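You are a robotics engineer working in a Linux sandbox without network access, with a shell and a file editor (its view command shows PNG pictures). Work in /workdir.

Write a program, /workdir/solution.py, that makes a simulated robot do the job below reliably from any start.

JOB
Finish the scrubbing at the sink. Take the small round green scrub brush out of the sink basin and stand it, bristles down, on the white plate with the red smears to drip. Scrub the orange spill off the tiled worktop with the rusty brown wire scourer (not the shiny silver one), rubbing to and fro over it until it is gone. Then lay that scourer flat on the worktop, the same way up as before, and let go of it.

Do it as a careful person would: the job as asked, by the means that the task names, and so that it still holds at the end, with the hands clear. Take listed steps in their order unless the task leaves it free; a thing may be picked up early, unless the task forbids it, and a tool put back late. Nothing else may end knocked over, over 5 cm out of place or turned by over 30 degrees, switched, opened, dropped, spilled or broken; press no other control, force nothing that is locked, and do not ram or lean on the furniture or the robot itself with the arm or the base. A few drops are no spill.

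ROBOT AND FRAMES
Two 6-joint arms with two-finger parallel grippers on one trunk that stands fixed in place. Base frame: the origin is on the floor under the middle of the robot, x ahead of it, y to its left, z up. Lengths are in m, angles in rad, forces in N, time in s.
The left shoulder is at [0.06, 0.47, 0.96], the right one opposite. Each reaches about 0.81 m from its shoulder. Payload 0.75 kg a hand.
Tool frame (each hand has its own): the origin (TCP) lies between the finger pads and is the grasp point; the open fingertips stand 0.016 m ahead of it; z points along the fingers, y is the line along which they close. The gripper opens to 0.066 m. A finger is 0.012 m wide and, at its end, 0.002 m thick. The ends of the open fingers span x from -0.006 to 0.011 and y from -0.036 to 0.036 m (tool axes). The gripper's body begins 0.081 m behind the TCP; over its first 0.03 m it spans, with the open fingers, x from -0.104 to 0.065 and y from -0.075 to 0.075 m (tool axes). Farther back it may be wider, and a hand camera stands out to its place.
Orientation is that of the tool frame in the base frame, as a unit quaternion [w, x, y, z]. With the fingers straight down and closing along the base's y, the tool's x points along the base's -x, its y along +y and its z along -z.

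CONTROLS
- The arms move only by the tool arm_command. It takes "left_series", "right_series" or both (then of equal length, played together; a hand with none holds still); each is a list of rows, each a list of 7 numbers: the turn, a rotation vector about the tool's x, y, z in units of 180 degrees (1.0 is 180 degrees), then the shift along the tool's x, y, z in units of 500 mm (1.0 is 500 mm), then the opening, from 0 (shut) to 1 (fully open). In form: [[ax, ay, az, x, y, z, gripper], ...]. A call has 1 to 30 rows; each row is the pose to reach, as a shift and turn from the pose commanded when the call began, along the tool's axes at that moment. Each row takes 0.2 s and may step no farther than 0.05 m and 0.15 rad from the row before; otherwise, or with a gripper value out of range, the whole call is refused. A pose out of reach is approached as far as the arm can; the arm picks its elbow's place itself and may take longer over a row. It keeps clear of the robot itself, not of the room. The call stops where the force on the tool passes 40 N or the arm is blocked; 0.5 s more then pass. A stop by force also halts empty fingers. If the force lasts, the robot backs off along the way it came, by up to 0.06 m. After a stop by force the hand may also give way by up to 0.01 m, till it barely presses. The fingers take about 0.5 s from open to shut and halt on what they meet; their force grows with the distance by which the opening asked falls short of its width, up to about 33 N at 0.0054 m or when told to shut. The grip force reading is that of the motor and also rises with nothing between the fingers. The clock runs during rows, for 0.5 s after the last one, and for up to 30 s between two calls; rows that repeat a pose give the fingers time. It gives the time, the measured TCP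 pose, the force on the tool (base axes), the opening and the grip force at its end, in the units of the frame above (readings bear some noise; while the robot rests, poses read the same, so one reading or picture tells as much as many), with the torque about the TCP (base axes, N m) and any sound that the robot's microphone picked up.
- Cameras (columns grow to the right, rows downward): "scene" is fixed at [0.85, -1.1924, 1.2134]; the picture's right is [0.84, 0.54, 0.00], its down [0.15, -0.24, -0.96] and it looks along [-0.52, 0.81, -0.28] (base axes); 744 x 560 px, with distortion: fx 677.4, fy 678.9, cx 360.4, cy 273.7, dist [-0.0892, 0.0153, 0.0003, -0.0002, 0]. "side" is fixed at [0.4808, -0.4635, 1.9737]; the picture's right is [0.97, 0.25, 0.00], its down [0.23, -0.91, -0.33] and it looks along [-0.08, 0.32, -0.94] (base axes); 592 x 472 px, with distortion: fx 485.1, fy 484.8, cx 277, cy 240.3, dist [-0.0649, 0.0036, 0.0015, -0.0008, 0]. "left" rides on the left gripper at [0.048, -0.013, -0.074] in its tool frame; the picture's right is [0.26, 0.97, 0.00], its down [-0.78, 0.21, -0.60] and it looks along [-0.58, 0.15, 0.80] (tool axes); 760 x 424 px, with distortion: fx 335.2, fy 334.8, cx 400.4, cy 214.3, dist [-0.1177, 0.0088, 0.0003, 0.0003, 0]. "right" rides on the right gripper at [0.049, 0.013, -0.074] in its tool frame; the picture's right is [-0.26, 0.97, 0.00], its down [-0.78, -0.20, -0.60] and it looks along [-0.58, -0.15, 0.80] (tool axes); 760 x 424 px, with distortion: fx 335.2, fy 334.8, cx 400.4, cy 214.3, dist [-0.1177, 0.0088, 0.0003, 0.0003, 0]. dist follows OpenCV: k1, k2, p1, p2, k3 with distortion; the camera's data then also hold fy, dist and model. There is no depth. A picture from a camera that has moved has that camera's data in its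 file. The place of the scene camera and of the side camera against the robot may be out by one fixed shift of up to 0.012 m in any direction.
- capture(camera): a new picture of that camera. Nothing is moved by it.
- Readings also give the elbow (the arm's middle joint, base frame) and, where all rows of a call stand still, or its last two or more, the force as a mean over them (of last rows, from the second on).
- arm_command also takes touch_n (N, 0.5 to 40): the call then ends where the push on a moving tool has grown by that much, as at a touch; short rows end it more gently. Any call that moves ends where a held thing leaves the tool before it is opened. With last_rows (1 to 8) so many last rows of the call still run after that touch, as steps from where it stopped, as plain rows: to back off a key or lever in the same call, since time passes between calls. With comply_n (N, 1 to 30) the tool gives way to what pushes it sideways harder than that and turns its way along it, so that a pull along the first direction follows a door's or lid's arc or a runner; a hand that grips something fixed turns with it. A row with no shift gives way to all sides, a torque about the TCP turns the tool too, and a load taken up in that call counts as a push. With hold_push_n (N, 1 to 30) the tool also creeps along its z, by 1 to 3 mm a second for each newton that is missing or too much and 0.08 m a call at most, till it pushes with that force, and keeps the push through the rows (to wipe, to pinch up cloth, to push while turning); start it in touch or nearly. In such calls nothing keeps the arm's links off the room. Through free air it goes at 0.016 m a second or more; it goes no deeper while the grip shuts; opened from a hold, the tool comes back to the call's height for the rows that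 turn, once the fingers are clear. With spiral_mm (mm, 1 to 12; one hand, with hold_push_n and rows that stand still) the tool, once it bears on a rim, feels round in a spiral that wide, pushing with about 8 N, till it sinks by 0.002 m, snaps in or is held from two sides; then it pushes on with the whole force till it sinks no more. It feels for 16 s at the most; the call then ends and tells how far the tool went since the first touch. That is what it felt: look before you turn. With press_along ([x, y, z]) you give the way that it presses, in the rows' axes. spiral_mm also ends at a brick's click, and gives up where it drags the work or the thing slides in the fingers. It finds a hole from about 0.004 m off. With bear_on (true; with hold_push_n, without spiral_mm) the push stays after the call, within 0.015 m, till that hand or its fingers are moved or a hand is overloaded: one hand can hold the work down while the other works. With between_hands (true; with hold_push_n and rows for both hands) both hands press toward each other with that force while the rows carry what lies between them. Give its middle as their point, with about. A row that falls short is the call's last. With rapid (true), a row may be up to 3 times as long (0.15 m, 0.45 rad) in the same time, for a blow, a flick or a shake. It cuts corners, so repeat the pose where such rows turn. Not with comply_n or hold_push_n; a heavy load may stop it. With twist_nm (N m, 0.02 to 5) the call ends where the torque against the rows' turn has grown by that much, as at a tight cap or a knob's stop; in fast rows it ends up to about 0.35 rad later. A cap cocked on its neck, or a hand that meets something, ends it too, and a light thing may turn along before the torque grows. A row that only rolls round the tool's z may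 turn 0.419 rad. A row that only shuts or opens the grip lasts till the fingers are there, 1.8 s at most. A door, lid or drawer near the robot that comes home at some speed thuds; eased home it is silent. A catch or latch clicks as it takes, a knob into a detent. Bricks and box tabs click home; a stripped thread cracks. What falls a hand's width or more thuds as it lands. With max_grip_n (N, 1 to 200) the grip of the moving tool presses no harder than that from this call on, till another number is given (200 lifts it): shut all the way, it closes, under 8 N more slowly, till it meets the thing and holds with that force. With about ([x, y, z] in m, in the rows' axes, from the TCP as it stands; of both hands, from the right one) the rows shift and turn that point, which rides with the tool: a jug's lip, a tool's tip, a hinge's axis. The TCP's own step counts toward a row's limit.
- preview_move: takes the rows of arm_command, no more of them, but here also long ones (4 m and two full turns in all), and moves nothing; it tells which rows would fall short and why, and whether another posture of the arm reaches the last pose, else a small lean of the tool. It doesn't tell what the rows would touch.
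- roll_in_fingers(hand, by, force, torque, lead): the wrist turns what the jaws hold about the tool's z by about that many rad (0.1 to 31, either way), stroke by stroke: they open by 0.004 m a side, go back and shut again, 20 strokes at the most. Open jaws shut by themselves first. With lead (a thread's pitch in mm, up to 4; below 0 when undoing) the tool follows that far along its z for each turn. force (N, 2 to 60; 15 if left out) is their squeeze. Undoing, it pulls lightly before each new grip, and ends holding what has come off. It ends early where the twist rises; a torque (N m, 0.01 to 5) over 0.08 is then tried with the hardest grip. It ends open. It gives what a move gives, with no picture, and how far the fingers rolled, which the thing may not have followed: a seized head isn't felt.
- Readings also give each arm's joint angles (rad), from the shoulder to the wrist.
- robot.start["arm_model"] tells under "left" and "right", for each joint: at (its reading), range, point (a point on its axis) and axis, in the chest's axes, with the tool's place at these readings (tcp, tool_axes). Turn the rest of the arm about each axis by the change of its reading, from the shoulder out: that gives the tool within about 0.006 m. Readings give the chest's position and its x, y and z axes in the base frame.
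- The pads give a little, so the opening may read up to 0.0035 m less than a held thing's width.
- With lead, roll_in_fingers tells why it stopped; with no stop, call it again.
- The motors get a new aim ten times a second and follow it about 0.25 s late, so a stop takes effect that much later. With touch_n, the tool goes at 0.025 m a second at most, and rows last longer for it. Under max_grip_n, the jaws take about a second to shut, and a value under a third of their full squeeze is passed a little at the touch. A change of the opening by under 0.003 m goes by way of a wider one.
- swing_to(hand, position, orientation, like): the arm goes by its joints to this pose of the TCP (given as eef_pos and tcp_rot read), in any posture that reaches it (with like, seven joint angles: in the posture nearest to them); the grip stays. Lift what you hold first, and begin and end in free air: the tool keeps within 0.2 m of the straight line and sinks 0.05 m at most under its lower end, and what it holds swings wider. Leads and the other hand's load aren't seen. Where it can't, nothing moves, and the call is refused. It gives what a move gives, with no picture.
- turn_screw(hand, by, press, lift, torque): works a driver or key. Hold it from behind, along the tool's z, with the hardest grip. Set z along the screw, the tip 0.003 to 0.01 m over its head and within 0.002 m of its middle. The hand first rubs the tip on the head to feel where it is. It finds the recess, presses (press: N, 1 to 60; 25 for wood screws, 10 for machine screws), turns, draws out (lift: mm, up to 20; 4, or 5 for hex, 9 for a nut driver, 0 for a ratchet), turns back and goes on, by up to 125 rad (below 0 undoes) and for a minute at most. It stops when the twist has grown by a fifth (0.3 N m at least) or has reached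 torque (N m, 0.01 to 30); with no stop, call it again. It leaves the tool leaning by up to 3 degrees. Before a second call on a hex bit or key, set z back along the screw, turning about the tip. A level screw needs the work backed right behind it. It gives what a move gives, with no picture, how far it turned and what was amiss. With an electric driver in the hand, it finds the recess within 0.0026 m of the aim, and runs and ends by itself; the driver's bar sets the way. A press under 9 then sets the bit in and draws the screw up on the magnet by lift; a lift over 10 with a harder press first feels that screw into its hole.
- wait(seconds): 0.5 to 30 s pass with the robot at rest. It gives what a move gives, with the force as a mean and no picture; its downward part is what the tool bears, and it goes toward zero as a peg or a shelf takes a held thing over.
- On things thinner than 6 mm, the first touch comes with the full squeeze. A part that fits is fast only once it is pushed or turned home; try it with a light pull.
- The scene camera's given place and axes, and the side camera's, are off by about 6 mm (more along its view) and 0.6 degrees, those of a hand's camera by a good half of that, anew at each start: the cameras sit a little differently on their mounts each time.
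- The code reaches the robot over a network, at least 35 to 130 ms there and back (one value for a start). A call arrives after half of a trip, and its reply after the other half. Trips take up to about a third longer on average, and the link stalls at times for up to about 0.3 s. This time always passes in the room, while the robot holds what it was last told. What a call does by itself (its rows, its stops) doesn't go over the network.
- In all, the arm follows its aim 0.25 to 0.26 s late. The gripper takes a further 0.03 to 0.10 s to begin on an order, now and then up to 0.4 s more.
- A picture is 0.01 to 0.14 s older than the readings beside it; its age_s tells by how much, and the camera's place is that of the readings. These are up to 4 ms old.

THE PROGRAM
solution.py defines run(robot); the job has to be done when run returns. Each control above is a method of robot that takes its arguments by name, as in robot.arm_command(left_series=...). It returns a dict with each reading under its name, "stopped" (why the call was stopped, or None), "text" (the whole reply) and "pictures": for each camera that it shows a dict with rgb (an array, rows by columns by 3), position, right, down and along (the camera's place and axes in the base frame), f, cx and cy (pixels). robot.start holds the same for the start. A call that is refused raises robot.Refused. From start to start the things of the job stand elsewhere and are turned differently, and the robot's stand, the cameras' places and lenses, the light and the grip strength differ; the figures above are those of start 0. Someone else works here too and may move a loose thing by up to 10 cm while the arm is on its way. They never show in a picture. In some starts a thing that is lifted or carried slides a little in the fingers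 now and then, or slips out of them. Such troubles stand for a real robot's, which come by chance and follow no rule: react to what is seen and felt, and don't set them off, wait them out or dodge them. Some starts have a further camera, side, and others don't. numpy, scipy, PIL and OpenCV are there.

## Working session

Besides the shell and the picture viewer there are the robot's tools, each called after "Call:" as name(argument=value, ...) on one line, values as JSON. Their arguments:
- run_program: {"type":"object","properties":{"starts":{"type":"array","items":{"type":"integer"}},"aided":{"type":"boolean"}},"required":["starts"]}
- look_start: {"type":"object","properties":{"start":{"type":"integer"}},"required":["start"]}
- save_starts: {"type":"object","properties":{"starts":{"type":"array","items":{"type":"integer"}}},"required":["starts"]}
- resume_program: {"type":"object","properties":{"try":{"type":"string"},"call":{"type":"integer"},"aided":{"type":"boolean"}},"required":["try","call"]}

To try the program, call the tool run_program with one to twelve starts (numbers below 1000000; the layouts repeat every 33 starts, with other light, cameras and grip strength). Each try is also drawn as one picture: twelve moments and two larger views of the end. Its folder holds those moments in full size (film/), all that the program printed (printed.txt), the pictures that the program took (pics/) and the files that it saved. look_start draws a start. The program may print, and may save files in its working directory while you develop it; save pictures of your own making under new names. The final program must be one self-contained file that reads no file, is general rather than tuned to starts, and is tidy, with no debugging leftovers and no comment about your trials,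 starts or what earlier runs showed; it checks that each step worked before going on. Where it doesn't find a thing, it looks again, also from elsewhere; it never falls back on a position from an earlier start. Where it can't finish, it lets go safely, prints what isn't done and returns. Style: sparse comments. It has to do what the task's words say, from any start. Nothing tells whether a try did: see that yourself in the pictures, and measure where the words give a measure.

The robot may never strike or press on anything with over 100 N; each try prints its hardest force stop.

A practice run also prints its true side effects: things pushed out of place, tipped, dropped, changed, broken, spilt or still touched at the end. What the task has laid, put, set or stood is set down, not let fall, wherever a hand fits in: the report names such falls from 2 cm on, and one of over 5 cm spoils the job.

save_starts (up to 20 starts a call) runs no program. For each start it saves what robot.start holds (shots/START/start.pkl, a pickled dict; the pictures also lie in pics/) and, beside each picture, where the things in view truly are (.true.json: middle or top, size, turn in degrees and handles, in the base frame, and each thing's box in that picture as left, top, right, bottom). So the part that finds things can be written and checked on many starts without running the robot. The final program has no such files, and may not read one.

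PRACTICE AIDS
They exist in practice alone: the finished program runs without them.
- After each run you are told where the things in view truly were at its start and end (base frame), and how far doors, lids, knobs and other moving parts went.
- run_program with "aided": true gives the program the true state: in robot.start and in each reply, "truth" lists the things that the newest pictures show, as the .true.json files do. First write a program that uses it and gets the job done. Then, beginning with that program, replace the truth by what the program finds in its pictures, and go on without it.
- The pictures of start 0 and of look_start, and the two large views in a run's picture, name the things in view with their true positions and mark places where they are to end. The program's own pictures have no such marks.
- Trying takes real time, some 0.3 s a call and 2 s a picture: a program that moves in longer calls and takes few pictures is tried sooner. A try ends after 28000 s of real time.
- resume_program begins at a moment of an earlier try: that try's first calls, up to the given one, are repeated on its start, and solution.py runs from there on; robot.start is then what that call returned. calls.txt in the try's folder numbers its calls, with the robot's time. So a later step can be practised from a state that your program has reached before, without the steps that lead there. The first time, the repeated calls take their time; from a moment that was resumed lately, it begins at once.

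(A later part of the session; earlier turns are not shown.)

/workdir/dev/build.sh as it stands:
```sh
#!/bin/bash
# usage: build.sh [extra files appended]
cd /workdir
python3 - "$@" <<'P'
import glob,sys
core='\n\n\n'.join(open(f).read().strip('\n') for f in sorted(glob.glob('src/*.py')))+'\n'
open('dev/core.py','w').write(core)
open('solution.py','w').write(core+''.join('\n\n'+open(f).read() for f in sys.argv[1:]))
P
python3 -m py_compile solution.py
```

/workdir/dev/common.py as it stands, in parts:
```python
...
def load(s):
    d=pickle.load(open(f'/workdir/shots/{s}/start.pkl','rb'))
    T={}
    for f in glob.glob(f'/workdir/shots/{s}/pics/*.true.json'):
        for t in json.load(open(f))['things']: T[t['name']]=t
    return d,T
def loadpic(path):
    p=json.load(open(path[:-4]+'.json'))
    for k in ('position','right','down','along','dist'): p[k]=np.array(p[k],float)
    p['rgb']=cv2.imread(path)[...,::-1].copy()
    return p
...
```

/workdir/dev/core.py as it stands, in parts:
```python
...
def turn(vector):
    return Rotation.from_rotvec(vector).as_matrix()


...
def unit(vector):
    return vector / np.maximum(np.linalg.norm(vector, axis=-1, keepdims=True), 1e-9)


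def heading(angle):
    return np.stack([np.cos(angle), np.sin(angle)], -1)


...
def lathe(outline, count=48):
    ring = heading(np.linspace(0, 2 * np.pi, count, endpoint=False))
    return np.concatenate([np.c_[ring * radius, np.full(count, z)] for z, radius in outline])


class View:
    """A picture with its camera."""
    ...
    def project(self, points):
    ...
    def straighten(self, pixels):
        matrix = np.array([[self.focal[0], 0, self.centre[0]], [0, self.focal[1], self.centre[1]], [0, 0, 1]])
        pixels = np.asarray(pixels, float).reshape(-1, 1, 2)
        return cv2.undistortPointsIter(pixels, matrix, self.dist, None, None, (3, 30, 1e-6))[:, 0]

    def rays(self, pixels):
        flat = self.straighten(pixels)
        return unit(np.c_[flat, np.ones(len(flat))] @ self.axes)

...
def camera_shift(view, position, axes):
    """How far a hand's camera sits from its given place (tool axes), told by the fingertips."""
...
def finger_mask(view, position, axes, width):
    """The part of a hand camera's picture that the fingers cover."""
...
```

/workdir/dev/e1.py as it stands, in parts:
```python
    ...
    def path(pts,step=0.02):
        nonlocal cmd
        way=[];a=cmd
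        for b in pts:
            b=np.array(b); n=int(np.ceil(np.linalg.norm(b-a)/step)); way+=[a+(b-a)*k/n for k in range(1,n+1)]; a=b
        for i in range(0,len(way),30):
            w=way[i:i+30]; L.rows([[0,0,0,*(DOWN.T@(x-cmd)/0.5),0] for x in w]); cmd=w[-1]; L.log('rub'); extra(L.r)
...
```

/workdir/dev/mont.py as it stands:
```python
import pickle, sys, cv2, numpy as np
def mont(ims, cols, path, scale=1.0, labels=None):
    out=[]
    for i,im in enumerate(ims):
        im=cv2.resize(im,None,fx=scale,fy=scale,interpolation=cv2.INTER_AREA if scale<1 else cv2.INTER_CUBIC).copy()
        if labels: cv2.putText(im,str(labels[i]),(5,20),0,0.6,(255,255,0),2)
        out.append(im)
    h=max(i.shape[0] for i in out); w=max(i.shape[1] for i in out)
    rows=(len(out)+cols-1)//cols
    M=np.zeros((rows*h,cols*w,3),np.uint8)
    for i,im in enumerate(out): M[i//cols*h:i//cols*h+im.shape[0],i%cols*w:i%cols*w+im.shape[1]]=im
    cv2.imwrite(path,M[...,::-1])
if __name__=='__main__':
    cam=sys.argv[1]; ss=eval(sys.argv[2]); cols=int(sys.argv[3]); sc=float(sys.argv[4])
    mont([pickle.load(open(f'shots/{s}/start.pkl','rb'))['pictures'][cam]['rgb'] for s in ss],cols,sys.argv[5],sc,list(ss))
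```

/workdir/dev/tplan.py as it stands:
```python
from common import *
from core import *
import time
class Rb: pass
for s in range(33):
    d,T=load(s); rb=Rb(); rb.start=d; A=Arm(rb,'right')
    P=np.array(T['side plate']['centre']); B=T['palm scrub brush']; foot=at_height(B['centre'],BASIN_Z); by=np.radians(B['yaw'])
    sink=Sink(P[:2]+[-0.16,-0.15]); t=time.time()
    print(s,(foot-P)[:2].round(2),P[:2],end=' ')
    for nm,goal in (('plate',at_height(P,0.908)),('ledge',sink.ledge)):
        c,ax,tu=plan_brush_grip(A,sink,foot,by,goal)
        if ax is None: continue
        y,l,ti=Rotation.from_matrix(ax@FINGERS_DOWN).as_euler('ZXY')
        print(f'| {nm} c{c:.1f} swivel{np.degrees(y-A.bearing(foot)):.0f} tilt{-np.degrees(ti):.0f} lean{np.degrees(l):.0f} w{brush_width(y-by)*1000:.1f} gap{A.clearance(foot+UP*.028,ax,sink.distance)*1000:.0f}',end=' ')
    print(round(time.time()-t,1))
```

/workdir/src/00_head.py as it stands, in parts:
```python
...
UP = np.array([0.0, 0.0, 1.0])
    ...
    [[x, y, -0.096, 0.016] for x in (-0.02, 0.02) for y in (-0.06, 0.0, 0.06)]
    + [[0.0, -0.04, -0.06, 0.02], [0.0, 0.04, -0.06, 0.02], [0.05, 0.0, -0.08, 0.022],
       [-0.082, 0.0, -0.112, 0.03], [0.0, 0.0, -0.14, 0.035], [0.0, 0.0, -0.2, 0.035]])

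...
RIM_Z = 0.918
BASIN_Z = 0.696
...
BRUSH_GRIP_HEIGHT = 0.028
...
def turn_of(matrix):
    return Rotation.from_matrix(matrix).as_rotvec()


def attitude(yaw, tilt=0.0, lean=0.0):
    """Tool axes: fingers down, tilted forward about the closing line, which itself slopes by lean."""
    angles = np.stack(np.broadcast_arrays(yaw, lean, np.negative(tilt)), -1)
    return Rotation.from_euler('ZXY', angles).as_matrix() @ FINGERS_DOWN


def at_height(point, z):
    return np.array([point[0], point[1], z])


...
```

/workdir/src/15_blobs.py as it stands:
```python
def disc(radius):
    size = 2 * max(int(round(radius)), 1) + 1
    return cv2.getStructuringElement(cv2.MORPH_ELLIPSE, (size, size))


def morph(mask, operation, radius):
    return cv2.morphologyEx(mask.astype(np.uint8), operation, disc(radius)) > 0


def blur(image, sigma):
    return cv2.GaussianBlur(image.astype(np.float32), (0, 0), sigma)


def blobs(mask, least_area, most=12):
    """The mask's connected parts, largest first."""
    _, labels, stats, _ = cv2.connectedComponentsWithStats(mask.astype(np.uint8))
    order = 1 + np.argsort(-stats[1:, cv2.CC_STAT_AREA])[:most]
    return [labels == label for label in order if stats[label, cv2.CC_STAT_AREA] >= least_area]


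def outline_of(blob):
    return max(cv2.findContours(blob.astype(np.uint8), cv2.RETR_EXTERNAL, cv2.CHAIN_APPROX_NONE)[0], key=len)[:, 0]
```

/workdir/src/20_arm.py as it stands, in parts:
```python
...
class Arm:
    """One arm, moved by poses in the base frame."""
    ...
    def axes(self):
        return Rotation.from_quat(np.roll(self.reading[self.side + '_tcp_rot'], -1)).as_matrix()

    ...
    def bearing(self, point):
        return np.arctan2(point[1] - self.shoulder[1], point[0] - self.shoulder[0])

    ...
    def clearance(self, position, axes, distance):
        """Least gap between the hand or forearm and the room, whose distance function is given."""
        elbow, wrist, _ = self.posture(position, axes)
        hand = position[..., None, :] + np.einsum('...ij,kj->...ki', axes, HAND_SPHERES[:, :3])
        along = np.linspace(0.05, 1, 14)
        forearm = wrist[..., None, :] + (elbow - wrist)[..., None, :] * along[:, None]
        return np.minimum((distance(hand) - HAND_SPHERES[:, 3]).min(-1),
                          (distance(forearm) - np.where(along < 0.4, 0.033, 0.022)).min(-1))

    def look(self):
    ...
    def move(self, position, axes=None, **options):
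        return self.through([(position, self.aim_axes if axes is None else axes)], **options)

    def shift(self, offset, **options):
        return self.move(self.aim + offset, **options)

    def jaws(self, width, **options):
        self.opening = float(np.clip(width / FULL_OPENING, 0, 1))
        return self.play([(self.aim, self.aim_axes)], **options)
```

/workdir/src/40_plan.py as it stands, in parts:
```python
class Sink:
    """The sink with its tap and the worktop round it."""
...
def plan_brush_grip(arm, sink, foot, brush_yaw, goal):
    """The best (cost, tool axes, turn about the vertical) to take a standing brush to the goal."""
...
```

View /workdir/dev/m1.jpg

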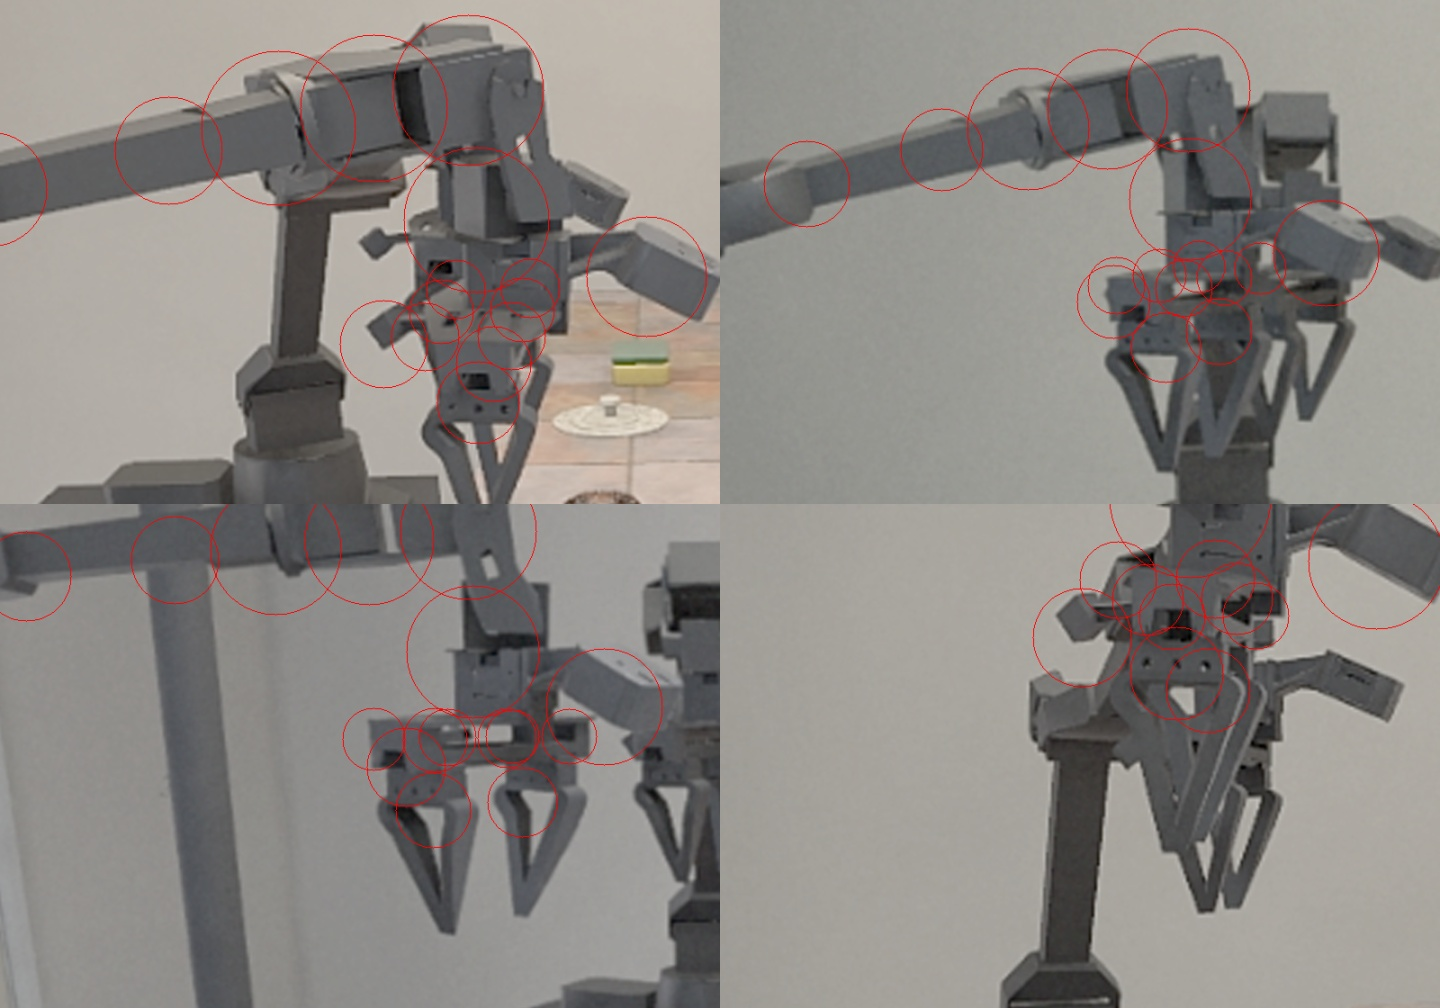

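```bash
cd /workdir; python3 - <<'E'
import re
f='src/00_head.py'; s=open(f).read()
s=s.replace("""[[0.0, -0.04, -0.06, 0.02], [0.0, 0.04, -0.06, 0.02], [0.05, 0.0, -0.08, 0.022],
       [-0.082, 0.0, -0.112, 0.03], [0.0, 0.0, -0.14, 0.035], [0.0, 0.0, -0.2, 0.035]])""","""[[0.0, -0.045, -0.06, 0.022], [0.0, 0.045, -0.06, 0.022], [0.05, 0.0, -0.08, 0.018],
       [-0.082, 0.0, -0.112, 0.03], [0.0, 0.0, -0.14, 0.03], [0.0, 0.0, -0.2, 0.028]])""")
open(f,'w').write(s)
f='src/20_arm.py'; s=open(f).read()
s=s.replace("0.033, 0.022","0.025, 0.017")
open(f,'w').write(s)
E
cat > dev/dbg.py <<'E'
def thing(r,name):
    for t in r.get('truth') or []:
        if name in t['name']: return t
def log(a, tag):
    r=a.reading; h=a.side
    print(tag,'t',r['time'],'p',r[h+'_eef_pos'],'lag',((a.position-a.aim)*1000).round(1),np.degrees(turn_of(a.axes@a.aim_axes.T)).round(1),'F',r[h+'_force'],'w',r[h+'_grip_width'],r[h+'_finger_force'],(r['stopped'] or '')[:90], 'OUT' if 'out of reach' in r['text'] else '')
E
cat > dev/e2.py <<'E'
def run(robot):
    import time; t0=time.time()
    L=Arm(robot,'left'); A=Arm(robot,'right')
    P=np.array(thing(robot.start,'plate')['centre']); B=thing(robot.start,'palm'); foot=at_height(B['centre'],BASIN_Z); by=np.radians(B['yaw'])
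    sink=Sink(P[:2]+[-0.16,-0.15])
    L.move(np.array([0.28,P[1]+0.22,1.12]),attitude(0)); log(L,'L'); L.look()
    A.move(np.array([P[0]-0.24,P[1]-0.2,1.12]),attitude(0.85,0.05)); log(A,'survey'); A.look()
    c,ax,tu=plan_brush_grip(A,sink,foot,by,sink.ledge)
    g=foot+UP*BRUSH_GRIP_HEIGHT; pre=g-0.06*ax[:,2]
    A.move(at_height(pre,0.95),ax); log(A,'over'); A.look()
    A.move(at_height(pre,0.83),ax); log(A,'mid'); A.look()
    A.move(pre,ax,step=0.02); log(A,'pre'); A.look()
    if abs(foot[0]-0.649)<0.002:
        for yw,ti in ((0,0.8),(1.2,0.7),(0.6,0.4),(-0.7,0.6)):
            a=attitude(yw,ti); A.move(g-0.055*a[:,2]+0.02*UP,a); log(A,'v'); A.look()
    print(np.round(A.camera_shifts,4))
    A.move(at_height(pre,0.95),ax)
    a=attitude(A.bearing(sink.ledge),0.3)
    A.move(sink.ledge+UP*0.05,a); A.jaws(0)
    offs={0.649:[(0.036,-0.036),(0.02,-0.02),(0.05,-0.05),(0.06,-0.06),(0.05,0.04)],0.659:[(0.012,-0.1),(0.025,-0.1),(0.038,-0.1),(0.05,-0.1),(0.036,-0.036)],0.501:[(0.1,-0.012),(0.1,-0.025),(0.1,-0.038),(0.1,-0.05),(0.036,-0.036)]}.get(round(foot[0],3),[])
    for o in offs:
        q=at_height(sink.corner+o,RIM_Z+0.03)-a@[0.008,0,0.016]
        A.move(q); A.shift(-UP*0.012); A.shift(at_height(q-A.position,-0.004))
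        A.shift(-UP*0.04,step=0.003,touch_n=5); print(o,(A.position+A.axes@[0.008,0,0.016]-at_height(sink.corner,0)).round(4),bool(A.reading['stopped']))
        A.move(q)
    print('real',time.time()-t0)
E
dev/build.sh dev/dbg.py dev/e2.py; python3 dev/tplan.py | egrep '^(5|9|15|23|24|25|26) '
```

```text
5 [-0.03 -0.46] [0.6  0.17] | ledge c5.6 swivel90 tilt30 lean5 w59.9 gap19 0.2
9 [-0.05 -0.29] [0.55 0.12] | ledge c6.4 swivel-15 tilt-15 lean10 w58.1 gap15 0.3
15 [-0.   -0.31] [0.6  0.17] | ledge c7.8 swivel40 tilt20 lean0 w58.2 gap5 0.2
23 [ 0.02 -0.4 ] [0.6  0.17] | ledge c5.8 swivel5 tilt20 lean5 w58.9 gap12 0.2
24 [ 0.17 -0.33] [0.55 0.12] | ledge c4.6 swivel-0 tilt40 lean0 w58.9 gap15 0.3
25 [ 0.12 -0.38] [0.55 0.17] | ledge c5.6 swivel40 tilt30 lean-5 w62.4 gap29 0.3
26 [ 0.  -0.4] [0.55 0.22] | ledge c5.4 swivel-5 tilt15 lean15 w58.5 gap25 0.2
```

Call:
run_program(starts=[32,1,9,15], aided=true)

```text
start 32: the program ran to its end; ended at 56 s after 46 calls; force stops 0; side effects: none; picture: runs/007_start32/film.png
truly, at the start (base frame, m): palm scrub brush middle [0.649, -0.415, 0.723], turned 32.0 degrees; side plate middle [0.55, -0.08, 0.913], turned -90.0 degrees; worn rusty scourer middle [0.393, 0.157, 0.92], turned 139.0 degrees; tiled worktop top [0.62, 0.57, 0.903], turned -90.0 degrees; top drawer middle [0.552, 0.12, 0.767], slid to 0.0 (shut 0.0, open 0.64); cereal bowl middle [0.6, 0.3, 0.937], turned -90.0 degrees; dish brush middle [0.685, 0.075, 0.923], turned -86.0 degrees
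truly, at the end (base frame, m): palm scrub brush middle [0.649, -0.415, 0.723], turned 32.0 degrees; side plate middle [0.55, -0.08, 0.913], turned -90.0 degrees; worn rusty scourer middle [0.393, 0.157, 0.92], turned 139.0 degrees; dish brush middle [0.685, 0.075, 0.923], turned -86.0 degrees; top drawer middle [0.552, 0.12, 0.767], slid to 0.0 (shut 0.0, open 0.64); steel scourer middle [0.78, -0.03, 0.92], turned -90.0 degrees; cereal bowl middle [0.6, 0.3, 0.937], turned -90.0 degrees
truly, parts that move: top drawer slides from 0 (shut) to 640 (open) mm: 0 at the start, 0 to 0 on the way, 0 at the end; temperature knob turns from 0 (shut) to 80 (open) degrees: -0 at the start, -0 to -0 on the way, -0 at the end; tap lever turns from 0 (shut) to 28 (open) degrees: 0 at the start, 0 to 0 on the way, 0 at the end; tap spout turns from 0 (shut) to 55 (open) degrees: 0 at the start, 0 to 0 on the way, 0 at the end; soap pump slides from 0 (shut) to 13 (open) mm: -0 at the start, -0 to -0 on the way, -0 at the end; dispenser neck turns from 0 (shut) to 60 (open) degrees: 0 at the start, 0 to 0 on the way, 0 at the end; left sink cupboard door turns from 0 (shut) to 88 (open) degrees: 0 at the start, 0 to 0 on the way, 0 at the end; second drawer slides from 0 (shut) to 640 (open) mm: 0 at the start, 0 to 0 on the way, 0 at the end
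L t 1.2 p [0.2817, 0.1349, 1.1137] lag [ 1.7 -5.1 -6.3] [ 0.3  0.2 -0.2] F [9.5, -16.8, 6.9] w 0.066 0.1  
survey t 4.7 p [0.3087, -0.2807, 1.1146] lag [-1.3 -0.7 -5.4] [-1.3  0.3 -0. ] F [-10.4, -7.7, -9.4] w 0.066 0.1  
over t 8.0 p [0.6327, -0.4245, 0.9461] lag [-2.9 -1.7 -3.9] [-1.3  0.7  0.2] F [-26.3, -0.2, -5.9] w 0.066 0.1  
mid t 9.4 p [0.636, -0.4244, 0.832] lag [ 0.4 -1.6  2. ] [-0.9  0.1  0.3] F [5.9, 1.1, 5.0] w 0.066 0.1  
pre t 10.7 p [0.6361, -0.4245, 0.7832] lag [ 0.5 -1.7  1.2] [-0.9 -0.   0.3] F [5.3, 1.0, 4.9] w 0.066 0.0  
v t 12.9 p [0.609, -0.4223, 0.7619] lag [0. 0. 0.] [0. 0. 0.] F [15.1, 3.3, -10.2] w 0.066 0.2  OUT
v t 13.7 p [0.609, -0.4222, 0.7621] lag [0. 0. 0.] [0. 0. 0.] F [14.9, 3.9, -10.9] w 0.066 0.1  OUT
v t 14.6 p [0.609, -0.4219, 0.7623] lag [0. 0. 0.] [0. 0. 0.] F [13.7, 3.9, -11.6] w 0.066 0.1  OUT
v t 17.1 p [0.6278, -0.396, 0.8078] lag [ 2.6 -1.  18.4] [-0.  -1.8  0.6] F [-18.0, -6.2, 3.4] w 0.066 0.0  
[[-0.004  -0.0024  0.0026]
 [-0.0044 -0.0026  0.0024]
 [-0.0045 -0.0025  0.0025]
 [-0.0047 -0.0026  0.0032]
 [-0.0045 -0.0025  0.0032]
 [-0.0047 -0.0026  0.0035]
 [-0.005  -0.0022  0.0034]]
(0.036, -0.036) [ 0.0374 -0.0345  0.9147] True
(0.02, -0.02) [ 0.0205 -0.0202  0.9143] True
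(0.05, -0.05) [ 0.0523 -0.0491  0.9146] True
(0.06, -0.06) [ 0.063  -0.0611  0.9111] True
(0.05, 0.04) [0.0525 0.0403 0.9025] True
real 88.94658970832825

start 1: the program ran to its end; ended at 48 s after 38 calls; force stops 0; side effects: none; picture: runs/007_start1/film.png
truly, at the start (base frame, m): palm scrub brush middle [0.659, -0.24, 0.723], turned 67.0 degrees; side plate middle [0.55, 0.12, 0.913], turned -90.0 degrees; worn rusty scourer middle [0.476, 0.303, 0.92], turned 50.0 degrees; tiled worktop top [0.62, 0.77, 0.903], turned -90.0 degrees; dish brush middle [0.685, 0.275, 0.923], turned -86.0 degrees; top drawer middle [0.552, 0.32, 0.767], slid to 0.0 (shut 0.0, open 0.64)
truly, at the end (base frame, m): palm scrub brush middle [0.659, -0.24, 0.723], turned 67.0 degrees; side plate middle [0.55, 0.12, 0.913], turned -90.0 degrees; worn rusty scourer middle [0.476, 0.303, 0.92], turned 50.0 degrees; tiled worktop top [0.62, 0.77, 0.903], turned -90.0 degrees; cereal bowl middle [0.6, 0.5, 0.937], turned -90.0 degrees; dish brush middle [0.685, 0.275, 0.923], turned -86.0 degrees; steel scourer middle [0.78, 0.17, 0.92], turned -90.0 degrees; top drawer middle [0.552, 0.32, 0.767], slid to 0.0 (shut 0.0, open 0.64)
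truly, parts that move: top drawer slides from 0 (shut) to 640 (open) mm: 0 at the start, 0 to 0 on the way, 0 at the end; temperature knob turns from 0 (shut) to 80 (open) degrees: -0 at the start, -0 to -0 on the way, -0 at the end; tap lever turns from 0 (shut) to 28 (open) degrees: 0 at the start, 0 to 0 on the way, 0 at the end; tap spout turns from 0 (shut) to 55 (open) degrees: 0 at the start, 0 to 0 on the way, 0 at the end; soap pump slides from 0 (shut) to 13 (open) mm: -0 at the start, -0 to -0 on the way, -0 at the end
L t 1.6 p [0.2819, 0.3358, 1.1178] lag [ 1.9 -4.2 -2.2] [-0.1  0.1  0.1] F [10.4, -6.9, 7.2] w 0.0659 0.0  
survey t 4.0 p [0.3109, -0.076, 1.1106] lag [ 0.9  4.  -9.4] [-1.   0.4 -0.4] F [13.8, 23.1, 13.8] w 0.0659 0.1  
over t 7.6 p [0.6482, -0.2626, 0.9521] lag [-0.5  0.6  2.1] [ 0.6  0.4 -0.2] F [-29.9, -5.8, -5.2] w 0.0659 0.1  
mid t 9.2 p [0.6507, -0.2612, 0.8374] lag [2.  2.  7.4] [ 0.8  0.1 -0. ] F [5.8, 1.0, 5.3] w 0.0659 0.1  
pre t 10.6 p [0.6492, -0.2603, 0.7839] lag [0.5 2.9 5.5] [ 0.9 -0.1  0. ] F [6.6, 0.6, 4.8] w 0.0659 0.0  
[[ 0.0001 -0.0025  0.0058]
 [ 0.0003 -0.0028  0.0064]
 [-0.0001 -0.0032  0.0066]]
(0.012, -0.1) [ 0.0107 -0.1007  0.9175] True
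(0.025, -0.1) [ 0.0251 -0.0999  0.9152] True
(0.038, -0.1) [ 0.0385 -0.1     0.9136] True
(0.05, -0.1) [ 0.0506 -0.0992  0.9006] False
(0.036, -0.036) [ 0.0362 -0.0355  0.9155] True
real 70.46886038780212

start 9: the program ran to its end; ended at 42 s after 38 calls; force stops 0; side effects: none; picture: runs/007_start9/film.png
truly, at the start (base frame, m): palm scrub brush middle [0.501, -0.174, 0.723], turned 27.0 degrees; side plate middle [0.55, 0.12, 0.913], turned -90.0 degrees; worn rusty scourer middle [0.382, 0.295, 0.92], turned 27.0 degrees; cereal bowl middle [0.6, 0.5, 0.937], turned -90.0 degrees; dish brush middle [0.685, 0.275, 0.923], turned -86.0 degrees; top drawer middle [0.552, 0.32, 0.767], slid to 0.0 (shut 0.0, open 0.64); mug middle [0.785, 0.33, 0.95], turned -120.0 degrees; tumbler middle [0.76, 0.46, 0.949], turned -90.0 degrees; steel scourer middle [0.78, 0.17, 0.92], turned -90.0 degrees
truly, at the end (base frame, m): palm scrub brush middle [0.501, -0.174, 0.723], turned 27.0 degrees; side plate middle [0.55, 0.12, 0.913], turned -90.0 degrees; worn rusty scourer middle [0.382, 0.295, 0.92], turned 27.0 degrees; tiled worktop top [0.62, 0.77, 0.903], turned -90.0 degrees; cereal bowl middle [0.6, 0.5, 0.937], turned -90.0 degrees; dish brush middle [0.685, 0.275, 0.923], turned -86.0 degrees; steel scourer middle [0.78, 0.17, 0.92], turned -90.0 degrees; top drawer middle [0.552, 0.32, 0.767], slid to 0.0 (shut 0.0, open 0.64)
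truly, parts that move: top drawer slides from 0 (shut) to 640 (open) mm: 0 at the start, 0 to 0 on the way, 0 at the end; tap spout turns from 0 (shut) to 55 (open) degrees: 0 at the start, 0 to 0 on the way, 0 at the end; left sink cupboard door turns from 0 (shut) to 88 (open) degrees: 0 at the start, 0 to 0 on the way, 0 at the end
L t 1.4 p [0.2838, 0.3398, 1.1157] lag [ 3.8 -0.2 -4.3] [ 0.2  0.2 -0.1] F [10.6, -4.9, 6.8] w 0.0659 0.1  
survey t 3.7 p [0.3116, -0.0765, 1.1112] lag [ 1.6  3.5 -8.8] [-1.   0.8 -0.2] F [13.8, 21.4, 12.9] w 0.0659 0.0  
over t 6.5 p [0.5084, -0.1834, 0.9492] lag [0.5 1.  3. ] [0.5 0.  0.4] F [2.6, 2.0, 3.9] w 0.0659 0.1  
mid t 7.9 p [0.5183, -0.179, 0.8394] lag [-0.7 -0.5  9.4] [ 0.7 -0.1 -0.1] F [3.9, 1.1, 4.2] w 0.0659 0.1  
pre t 9.1 p [0.5196, -0.1771, 0.7886] lag [0.6 1.4 7.5] [ 0.6 -0.1 -0.2] F [-5.0, -3.0, 4.8] w 0.0659 0.0  
[[ 0.0056 -0.0013 -0.004 ]
 [ 0.0055 -0.0018 -0.0039]
 [ 0.0053 -0.0017 -0.0043]
 [ 0.0057 -0.0018 -0.0043]]
(0.1, -0.012) [ 0.0993 -0.0124  0.9406] True
(0.1, -0.025) [ 0.1004 -0.0251  0.9162] True
(0.1, -0.038) [ 0.1005 -0.0384  0.9079] True
(0.1, -0.05) [ 0.0995 -0.0526  0.8947] True
(0.036, -0.036) [ 0.036  -0.034   0.9116] True
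real 65.71781897544861

start 15: the program ran to its end; ended at 16 s after 13 calls; force stops 0; side effects: none; picture: runs/007_start15/film.png
truly, at the start (base frame, m): palm scrub brush middle [0.598, -0.141, 0.723], turned 63.0 degrees; side plate middle [0.6, 0.17, 0.913], turned -90.0 degrees; worn rusty scourer middle [0.613, 0.335, 0.92], turned -151.0 degrees; tiled worktop top [0.67, 0.82, 0.903], turned -90.0 degrees
truly, at the end (base frame, m): palm scrub brush middle [0.598, -0.141, 0.723], turned 63.0 degrees; side plate middle [0.6, 0.17, 0.913], turned -90.0 degrees; worn rusty scourer middle [0.613, 0.335, 0.92], turned -151.0 degrees; dish brush middle [0.735, 0.325, 0.923], turned -86.0 degrees; steel scourer middle [0.83, 0.22, 0.92], turned -90.0 degrees; cereal bowl middle [0.65, 0.55, 0.937], turned -90.0 degrees
truly, parts that move: temperature knob turns from 0 (shut) to 80 (open) degrees: -0 at the start, -0 to -0 on the way, -0 at the end; tap spout turns from 0 (shut) to 55 (open) degrees: 0 at the start, 0 to 0 on the way, 0 at the end; tap lever turns from 0 (shut) to 28 (open) degrees: 0 at the start, 0 to 0 on the way, 0 at the end; left sink cupboard door turns from 0 (shut) to 88 (open) degrees: 0 at the start, 0 to 0 on the way, 0 at the end
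L t 1.6 p [0.2816, 0.3886, 1.1208] lag [ 1.6 -1.4  0.8] [-0.1  0.5 -0.3] F [10.4, -3.1, 9.3] w 0.066 0.0  
survey t 5.0 p [0.3453, -0.0547, 1.0984] lag [ 0.4 -2.5 -3.1] [-1.1 -0.1 -0.4] F [-15.1, -22.7, -13.2] w 0.066 0.1  
over t 7.8 p [0.5892, -0.161, 0.9458] lag [-2.3 -0.5 -4.2] [-0.7  0.4 -0.2] F [-29.6, -15.1, -7.1] w 0.066 0.0  
mid t 9.3 p [0.5941, -0.1606, 0.8326] lag [ 2.6 -0.1  2.6] [-0.3 -0.1 -0.1] F [4.5, 2.5, 5.1] w 0.066 0.1  
pre t 10.7 p [0.5936, -0.1621, 0.7833] lag [ 2.1 -1.6  2.9] [-0.3 -0.1 -0.1] F [5.2, 3.5, 4.1] w 0.066 0.0  
[[-0.0001 -0.0035 -0.0008]
 [-0.0001 -0.0036 -0.0008]
 [-0.0003 -0.0041 -0.0005]]
real 29.05284547805786
```

```bash
cd /workdir; cat > dev/v.py <<'E'
import sys,glob
from common import *
fs=[f for n in sys.argv[3:] for f in sorted(glob.glob(f'/workdir/runs/{n}*.png')+glob.glob(f'/workdir/runs/{n}*.jpg'))]
mont([cv2.imread(f)[...,::-1] for f in fs],int(sys.argv[1]),'/workdir/dev/m1.jpg',float(sys.argv[2]),[f.split('start')[1].split('/')[0]+':'+os.path.basename(f)[:-4] for f in fs])
E
python3 dev/v.py 4 0.5 '007_start32/pics/00[1-9]' '007_start32/pics/0[1-9]' '007_start[19]/pics/00[1-9]' '007_start[19]/pics/01' '007_start15/pics/00[1-9]' '007_start15/pics/01'
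```

```text
(no output)
```

View /workdir/dev/m1.jpg

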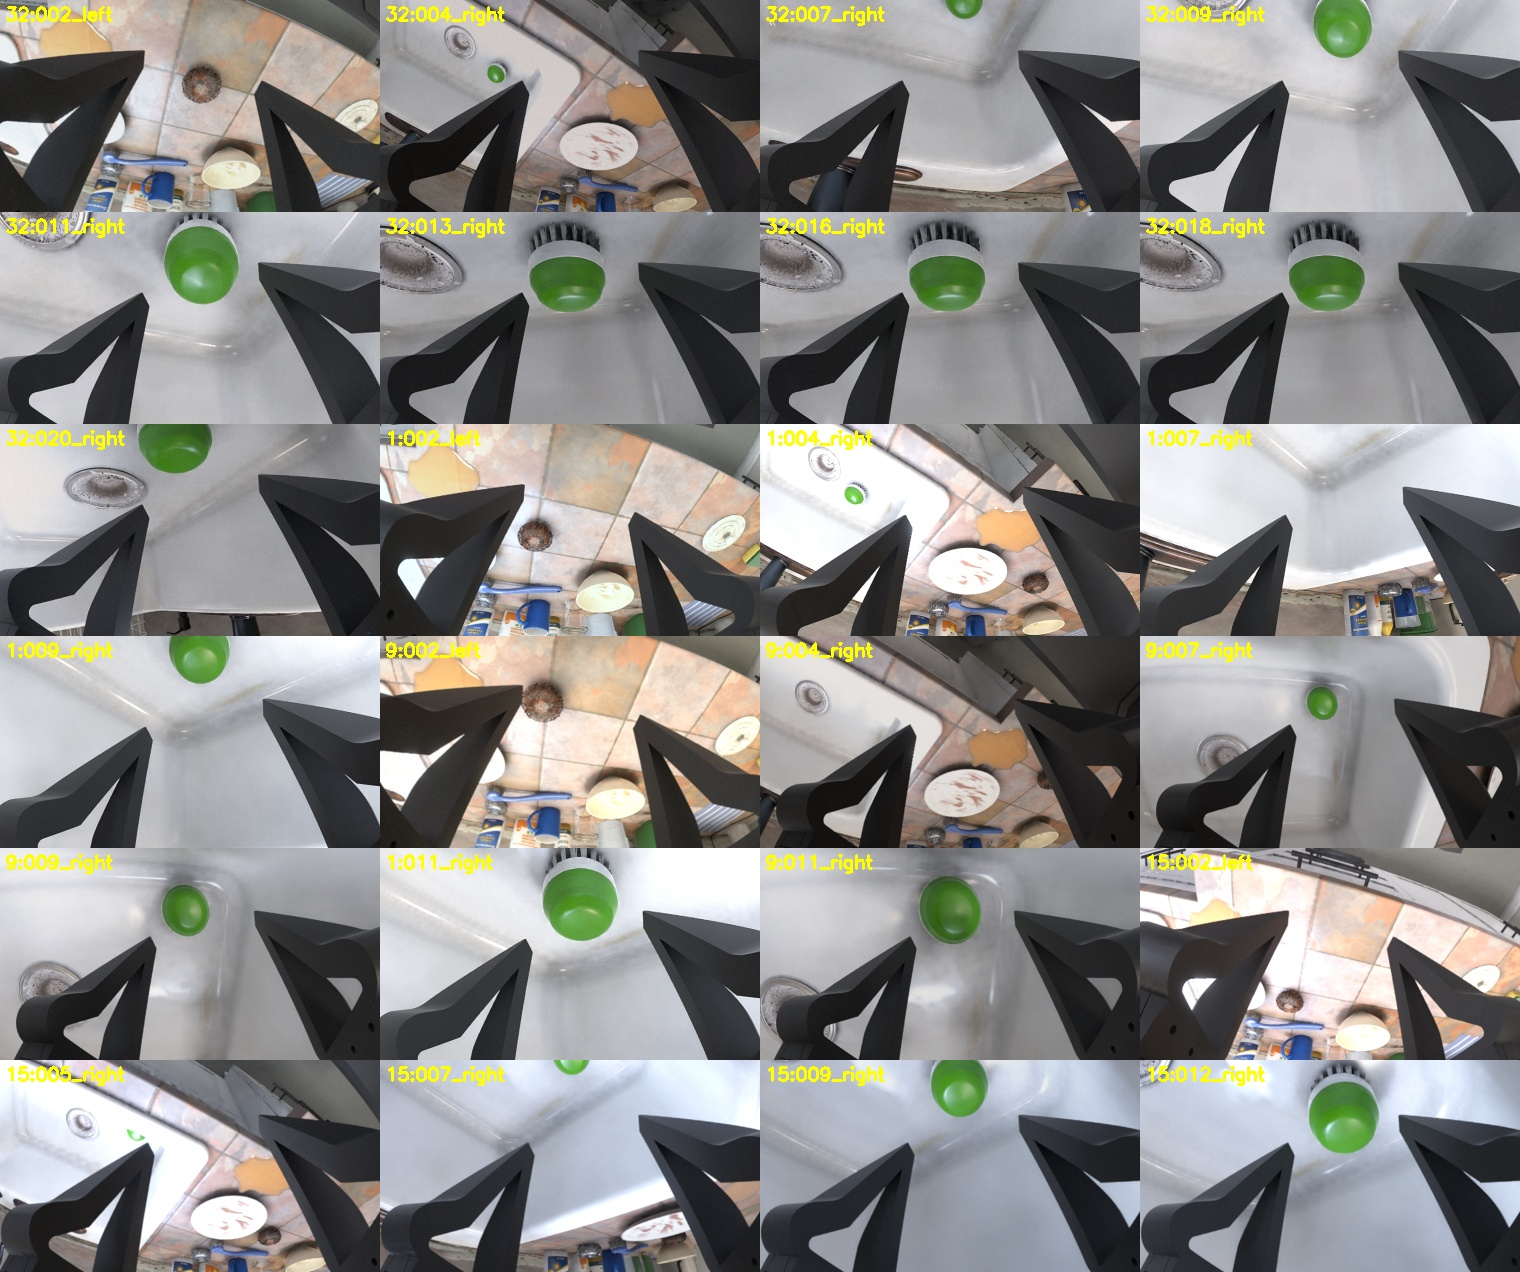

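```bash
cd /workdir; cat >> src/15_blobs.py <<'E'


class Silhouette:
    """A convex blob, as its extent in each direction in which its edge is in plain sight."""

    def __init__(self, view, blob, margin=5):
        self.view = view
        pixels = cv2.convexHull(outline_of(blob))[:, 0]
        free = ~morph(view.hidden, cv2.MORPH_DILATE, margin)[pixels[:, 1], pixels[:, 0]]
        normals = heading(np.linspace(0, 2 * np.pi, 48, endpoint=False))
        extents = view.straighten(pixels) @ normals.T
        seen = free[extents.argmax(0)]
        self.share = seen.mean()
        self.normals, self.extents = normals[seen], extents.max(0)[seen] + 0.5 / view.focal[0]
        self.ray = unit(np.r_[2 * (extents.max(0)[:, None] * normals).mean(0), 1] @ view.axes)
        self.half_angle = np.arccos(np.clip(view.rays(pixels) @ view.rays(pixels).T, -1, 1)).max() / 2

    def guess(self, radius):
        return self.view.position + self.ray * radius / np.sin(self.half_angle)

    def misfit(self, points):
        """In pixels, against the hull of a model's points."""
        local = self.view.local(points)
        flat = local[:, :2] / np.maximum(local[:, 2:], 1e-3)
        return ((flat @ self.normals.T).max(0) - self.extents) * self.view.focal[0]
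E
cat > src/30_brush.py <<'E'
def green_blobs(view):
    red, green, blue = np.moveaxis(blur(view.rgb, 0.8), -1, 0)
    excess = green - np.maximum(red, blue)
    found = []
    for core in blobs(morph((excess > 0.17 * green + 4) & (green > 1.5 * blue), cv2.MORPH_OPEN, 1), 40):
        level = 0.4 * np.median(excess[core])
        found += blobs(morph(core, cv2.MORPH_DILATE, 3) & (excess > level), 30, most=1)
    return found
E
dev/build.sh; cat > dev/helpers.py <<'E'
from common import *
from core import *
CAM={'left':(np.array([0.0485,-0.0127,-0.0741]),np.array([[0.257,0.966,0],[-0.775,0.206,-0.597],[-0.577,0.154,0.802]])),
     'right':(np.array([0.0485,0.0127,-0.0741]),np.array([[-0.257,0.966,0],[-0.775,-0.206,-0.597],[-0.577,-0.154,0.802]]))}
def handview(f,shift=None,width=0.066):
    side='left' if 'left' in os.path.basename(f) else 'right'
    v=View(loadpic(f)); c,A=CAM[side]
    R=Rotation.from_matrix(v.axes.T@A).as_matrix(); p=v.position-R@c
    if shift is None: shift=camera_shift(v,p,R)
    if shift is None: shift=np.zeros(3)
    v.position=v.position+R@shift; v.hidden|=finger_mask(v,p,R,width); v.tool=(p,R); v.shift=shift
    return v
E
cat > dev/shape.py <<'E'
from helpers import *
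fs=[(32,9),(32,11),(32,13),(1,11),(9,7),(9,9),(9,11),(15,12),(15,9)]
S=[];ims=[]
for s,n in fs:
    v=handview(f'runs/007_start{s}/pics/{n:03d}_right.png'); d,T=load(s); B=T['palm scrub brush']
    S.append((Silhouette(v,green_blobs(v)[0]),at_height(B['centre'],BASIN_Z),np.radians(B['yaw'])))
for s in range(0,33,2):
    d,T=load(s); B=T['palm scrub brush']; v=View(d['pictures']['scene'])
    b=[b for b in green_blobs(v) if np.linalg.norm(np.argwhere(b).mean(0)[::-1]-v.project(B['centre']))<30]
    S.append((Silhouette(v,b[0]),at_height(B['centre'],BASIN_Z),np.radians(B['yaw'])))
zs=np.array([0.0,0.003,0.007,0.011,0.015,0.018]); 
def shape(x):
    return lathe([(0.031+z,r) for z,r in zip(zs,np.r_[0.99,x[:5]])]+[(x[5],0.62),(x[6],0.45),(x[7],0.2)])*[0.0325,x[8],1]
x0=np.r_[0.98,0.94,0.88,0.8,0.74,0.052,0.053,0.054,0.029,np.zeros(6*len(S))]
def res(x):
    M=shape(x); r=[(x[:9]-x0[:9])/np.r_[[0.1]*5,[0.004]*4]]
    for i,(sil,f,y) in enumerate(S):
        q=x[9+6*i:15+6*i]; r+=[sil.misfit(M@(turn(q[3:])@turn(UP*y)).T+f+q[:3])*(1 if i<len(fs) else 0.6),q[:3]/0.01,q[3:]/(0.03 if i<len(fs) else 0.01)]
    return np.concatenate(r)
r=least_squares(res,x0,x_scale=0.01,loss='soft_l1',max_nfev=30); print(r.x[:9].round(4),np.sqrt(np.mean(r.fun**2)))
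for i in range(len(S)):
    q=r.x[9+6*i:15+6*i]; print((q[:3]*1000).round(1),np.degrees(q[3:]).round(1),'along',round(q[:3]@S[i][0].ray*1000,1))
for f in ['007_start32/pics/011_right','007_start1/pics/002_left']:
    v=handview(f'runs/{f}.png'); im=v.rgb.copy(); im[morph(v.hidden,cv2.MORPH_GRADIENT,1)]=(255,0,0); ims.append(im)
v0=handview('runs/004_start9/pics/000_left.png')
v=handview('runs/004_start9/pics/011_left.png',v0.shift,0.0084); im=v.rgb.copy(); im[morph(v.hidden,cv2.MORPH_GRADIENT,1)]=(255,0,0); ims.append(im)
mont(ims,3,'dev/m1.jpg',0.66)
E
python3 dev/shape.py
```

```text
[0.9883 0.9526 0.8956 0.8    0.7678 0.0525 0.053  0.054  0.0289] 0.7541717833370615
[-2.   2.7 -1.5] [ 0.7  0.  -0.3] along 1.1
[-1.1 -0.9 -0.7] [ 0.9  0.8 -0.4] along -0.1
[ -0.1 -15.1  -5.1] [0.9 0.7 0.2] along 3.9
[-1.5 -0.6 -0.6] [ 1.5  1.3 -0.7] along -0.5
[ 14.3 -17.8 -13.5] [-0.1  0.3  0.1] along 14.7
[  6.5 -10.1 -12.8] [0.5 0.8 1.8] along 13.0
[  3.5  -5.5 -11.2] [ 0.7 -0.1  2.5] along 11.0
[ 2.7  0.8 -0.8] [ 0.6 -1.2  0.3] along 1.8
[ 2.5  1.8 -1.8] [-0.3 -0.2  0.3] along 2.9
[-0.8  1.9  1.2] [ 0.1 -0.1  0. ] along 1.2
[ 2.8 -2.2  0.5] [ 0. -0.  0.] along -0.9
[-2.3  2.8  3.1] [ 0. -0. -0.] along 1.0
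[-3.3  0.5 11.9] [ 0.1 -0.   0. ] along -6.5
[1.  1.4 1.7] [ 0.  -0.1 -0. ] along 0.0
[-50.4 212.4 -90.8] [-0.9 -0.  -0. ] along 236.1
[-11.8   2.7  10.1] [ 0. -0.  0.] along -4.7
[-2.2 -4.8 -7.2] [ 0.1 -0.   0. ] along 0.0
[-5.6  4.   3.6] [ 0. -0.  0.] along 2.1
[-1.7 12.7  4.8] [-0.  0.  0.] along 6.1
[7.9 5.4 4.5] [-0.  0. -0.] along 0.8
[-5.2 15.   3.7] [-0.  0. -0.] along 10.7
[-2.7 -0.2 -7.6] [ 0. -0.  0.] along 3.9
[ 1.5 15.5  7.2] [ 0. -0.  0.] along 8.2
[-7.2  3.9 16.7] [ 0.1 -0.  -0. ] along -4.9
[ 0.7 11.2  1.2] [-0.  0. -0.] along 6.6
[-4.8  5.3  7.6] [ 0.1 -0.1  0. ] along 1.8
```

View /workdir/dev/m1.jpg

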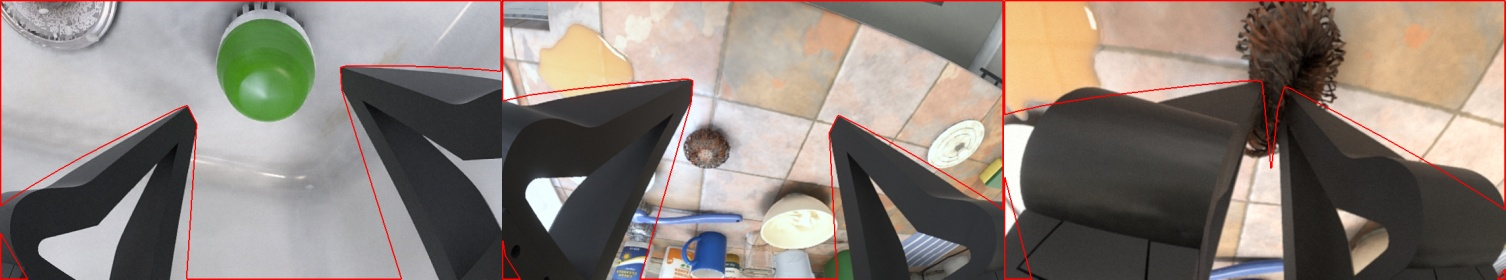

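Call:
save_starts(starts=[40,41,42,43,44,45,46,47,48,49,50,51,52,53,1054,2055,30056,400057,777777,999999])

```text
shots/40: start.pkl, pics/000_scene.true.json, pics/000_right.true.json, pics/000_left.true.json, pics/000_side.true.json
shots/41: start.pkl, pics/000_scene.true.json, pics/000_right.true.json, pics/000_left.true.json, pics/000_side.true.json
shots/42: start.pkl, pics/000_scene.true.json, pics/000_right.true.json, pics/000_left.true.json, pics/000_side.true.json
shots/43: start.pkl, pics/000_scene.true.json, pics/000_right.true.json, pics/000_left.true.json, pics/000_side.true.json
shots/44: start.pkl, pics/000_scene.true.json, pics/000_right.true.json, pics/000_left.true.json, pics/000_side.true.json
shots/45: start.pkl, pics/000_scene.true.json, pics/000_right.true.json, pics/000_left.true.json, pics/000_side.true.json
shots/46: start.pkl, pics/000_scene.true.json, pics/000_right.true.json, pics/000_left.true.json, pics/000_side.true.json
shots/47: start.pkl, pics/000_scene.true.json, pics/000_right.true.json, pics/000_left.true.json, pics/000_side.true.json
shots/48: start.pkl, pics/000_scene.true.json, pics/000_right.true.json, pics/000_left.true.json, pics/000_side.true.json
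shots/49: start.pkl, pics/000_scene.true.json, pics/000_right.true.json, pics/000_left.true.json, pics/000_side.true.json
shots/50: start.pkl, pics/000_scene.true.json, pics/000_right.true.json, pics/000_left.true.json, pics/000_side.true.json
shots/51: start.pkl, pics/000_scene.true.json, pics/000_right.true.json, pics/000_left.true.json, pics/000_side.true.json
shots/52: start.pkl, pics/000_scene.true.json, pics/000_right.true.json, pics/000_left.true.json, pics/000_side.true.json
shots/53: start.pkl, pics/000_scene.true.json, pics/000_right.true.json, pics/000_left.true.json, pics/000_side.true.json
shots/1054: start.pkl, pics/000_scene.true.json, pics/000_right.true.json, pics/000_left.true.json, pics/000_side.true.json
shots/2055: start.pkl, pics/000_scene.true.json, pics/000_right.true.json, pics/000_left.true.json, pics/000_side.true.json
shots/30056: start.pkl, pics/000_scene.true.json, pics/000_right.true.json, pics/000_left.true.json, pics/000_side.true.json
shots/400057: start.pkl, pics/000_scene.true.json, pics/000_right.true.json, pics/000_left.true.json, pics/000_side.true.json
shots/777777: start.pkl, pics/000_scene.true.json, pics/000_right.true.json, pics/000_left.true.json, pics/000_side.true.json
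shots/999999: start.pkl, pics/000_scene.true.json, pics/000_right.true.json, pics/000_left.true.json, pics/000_side.true.json
```

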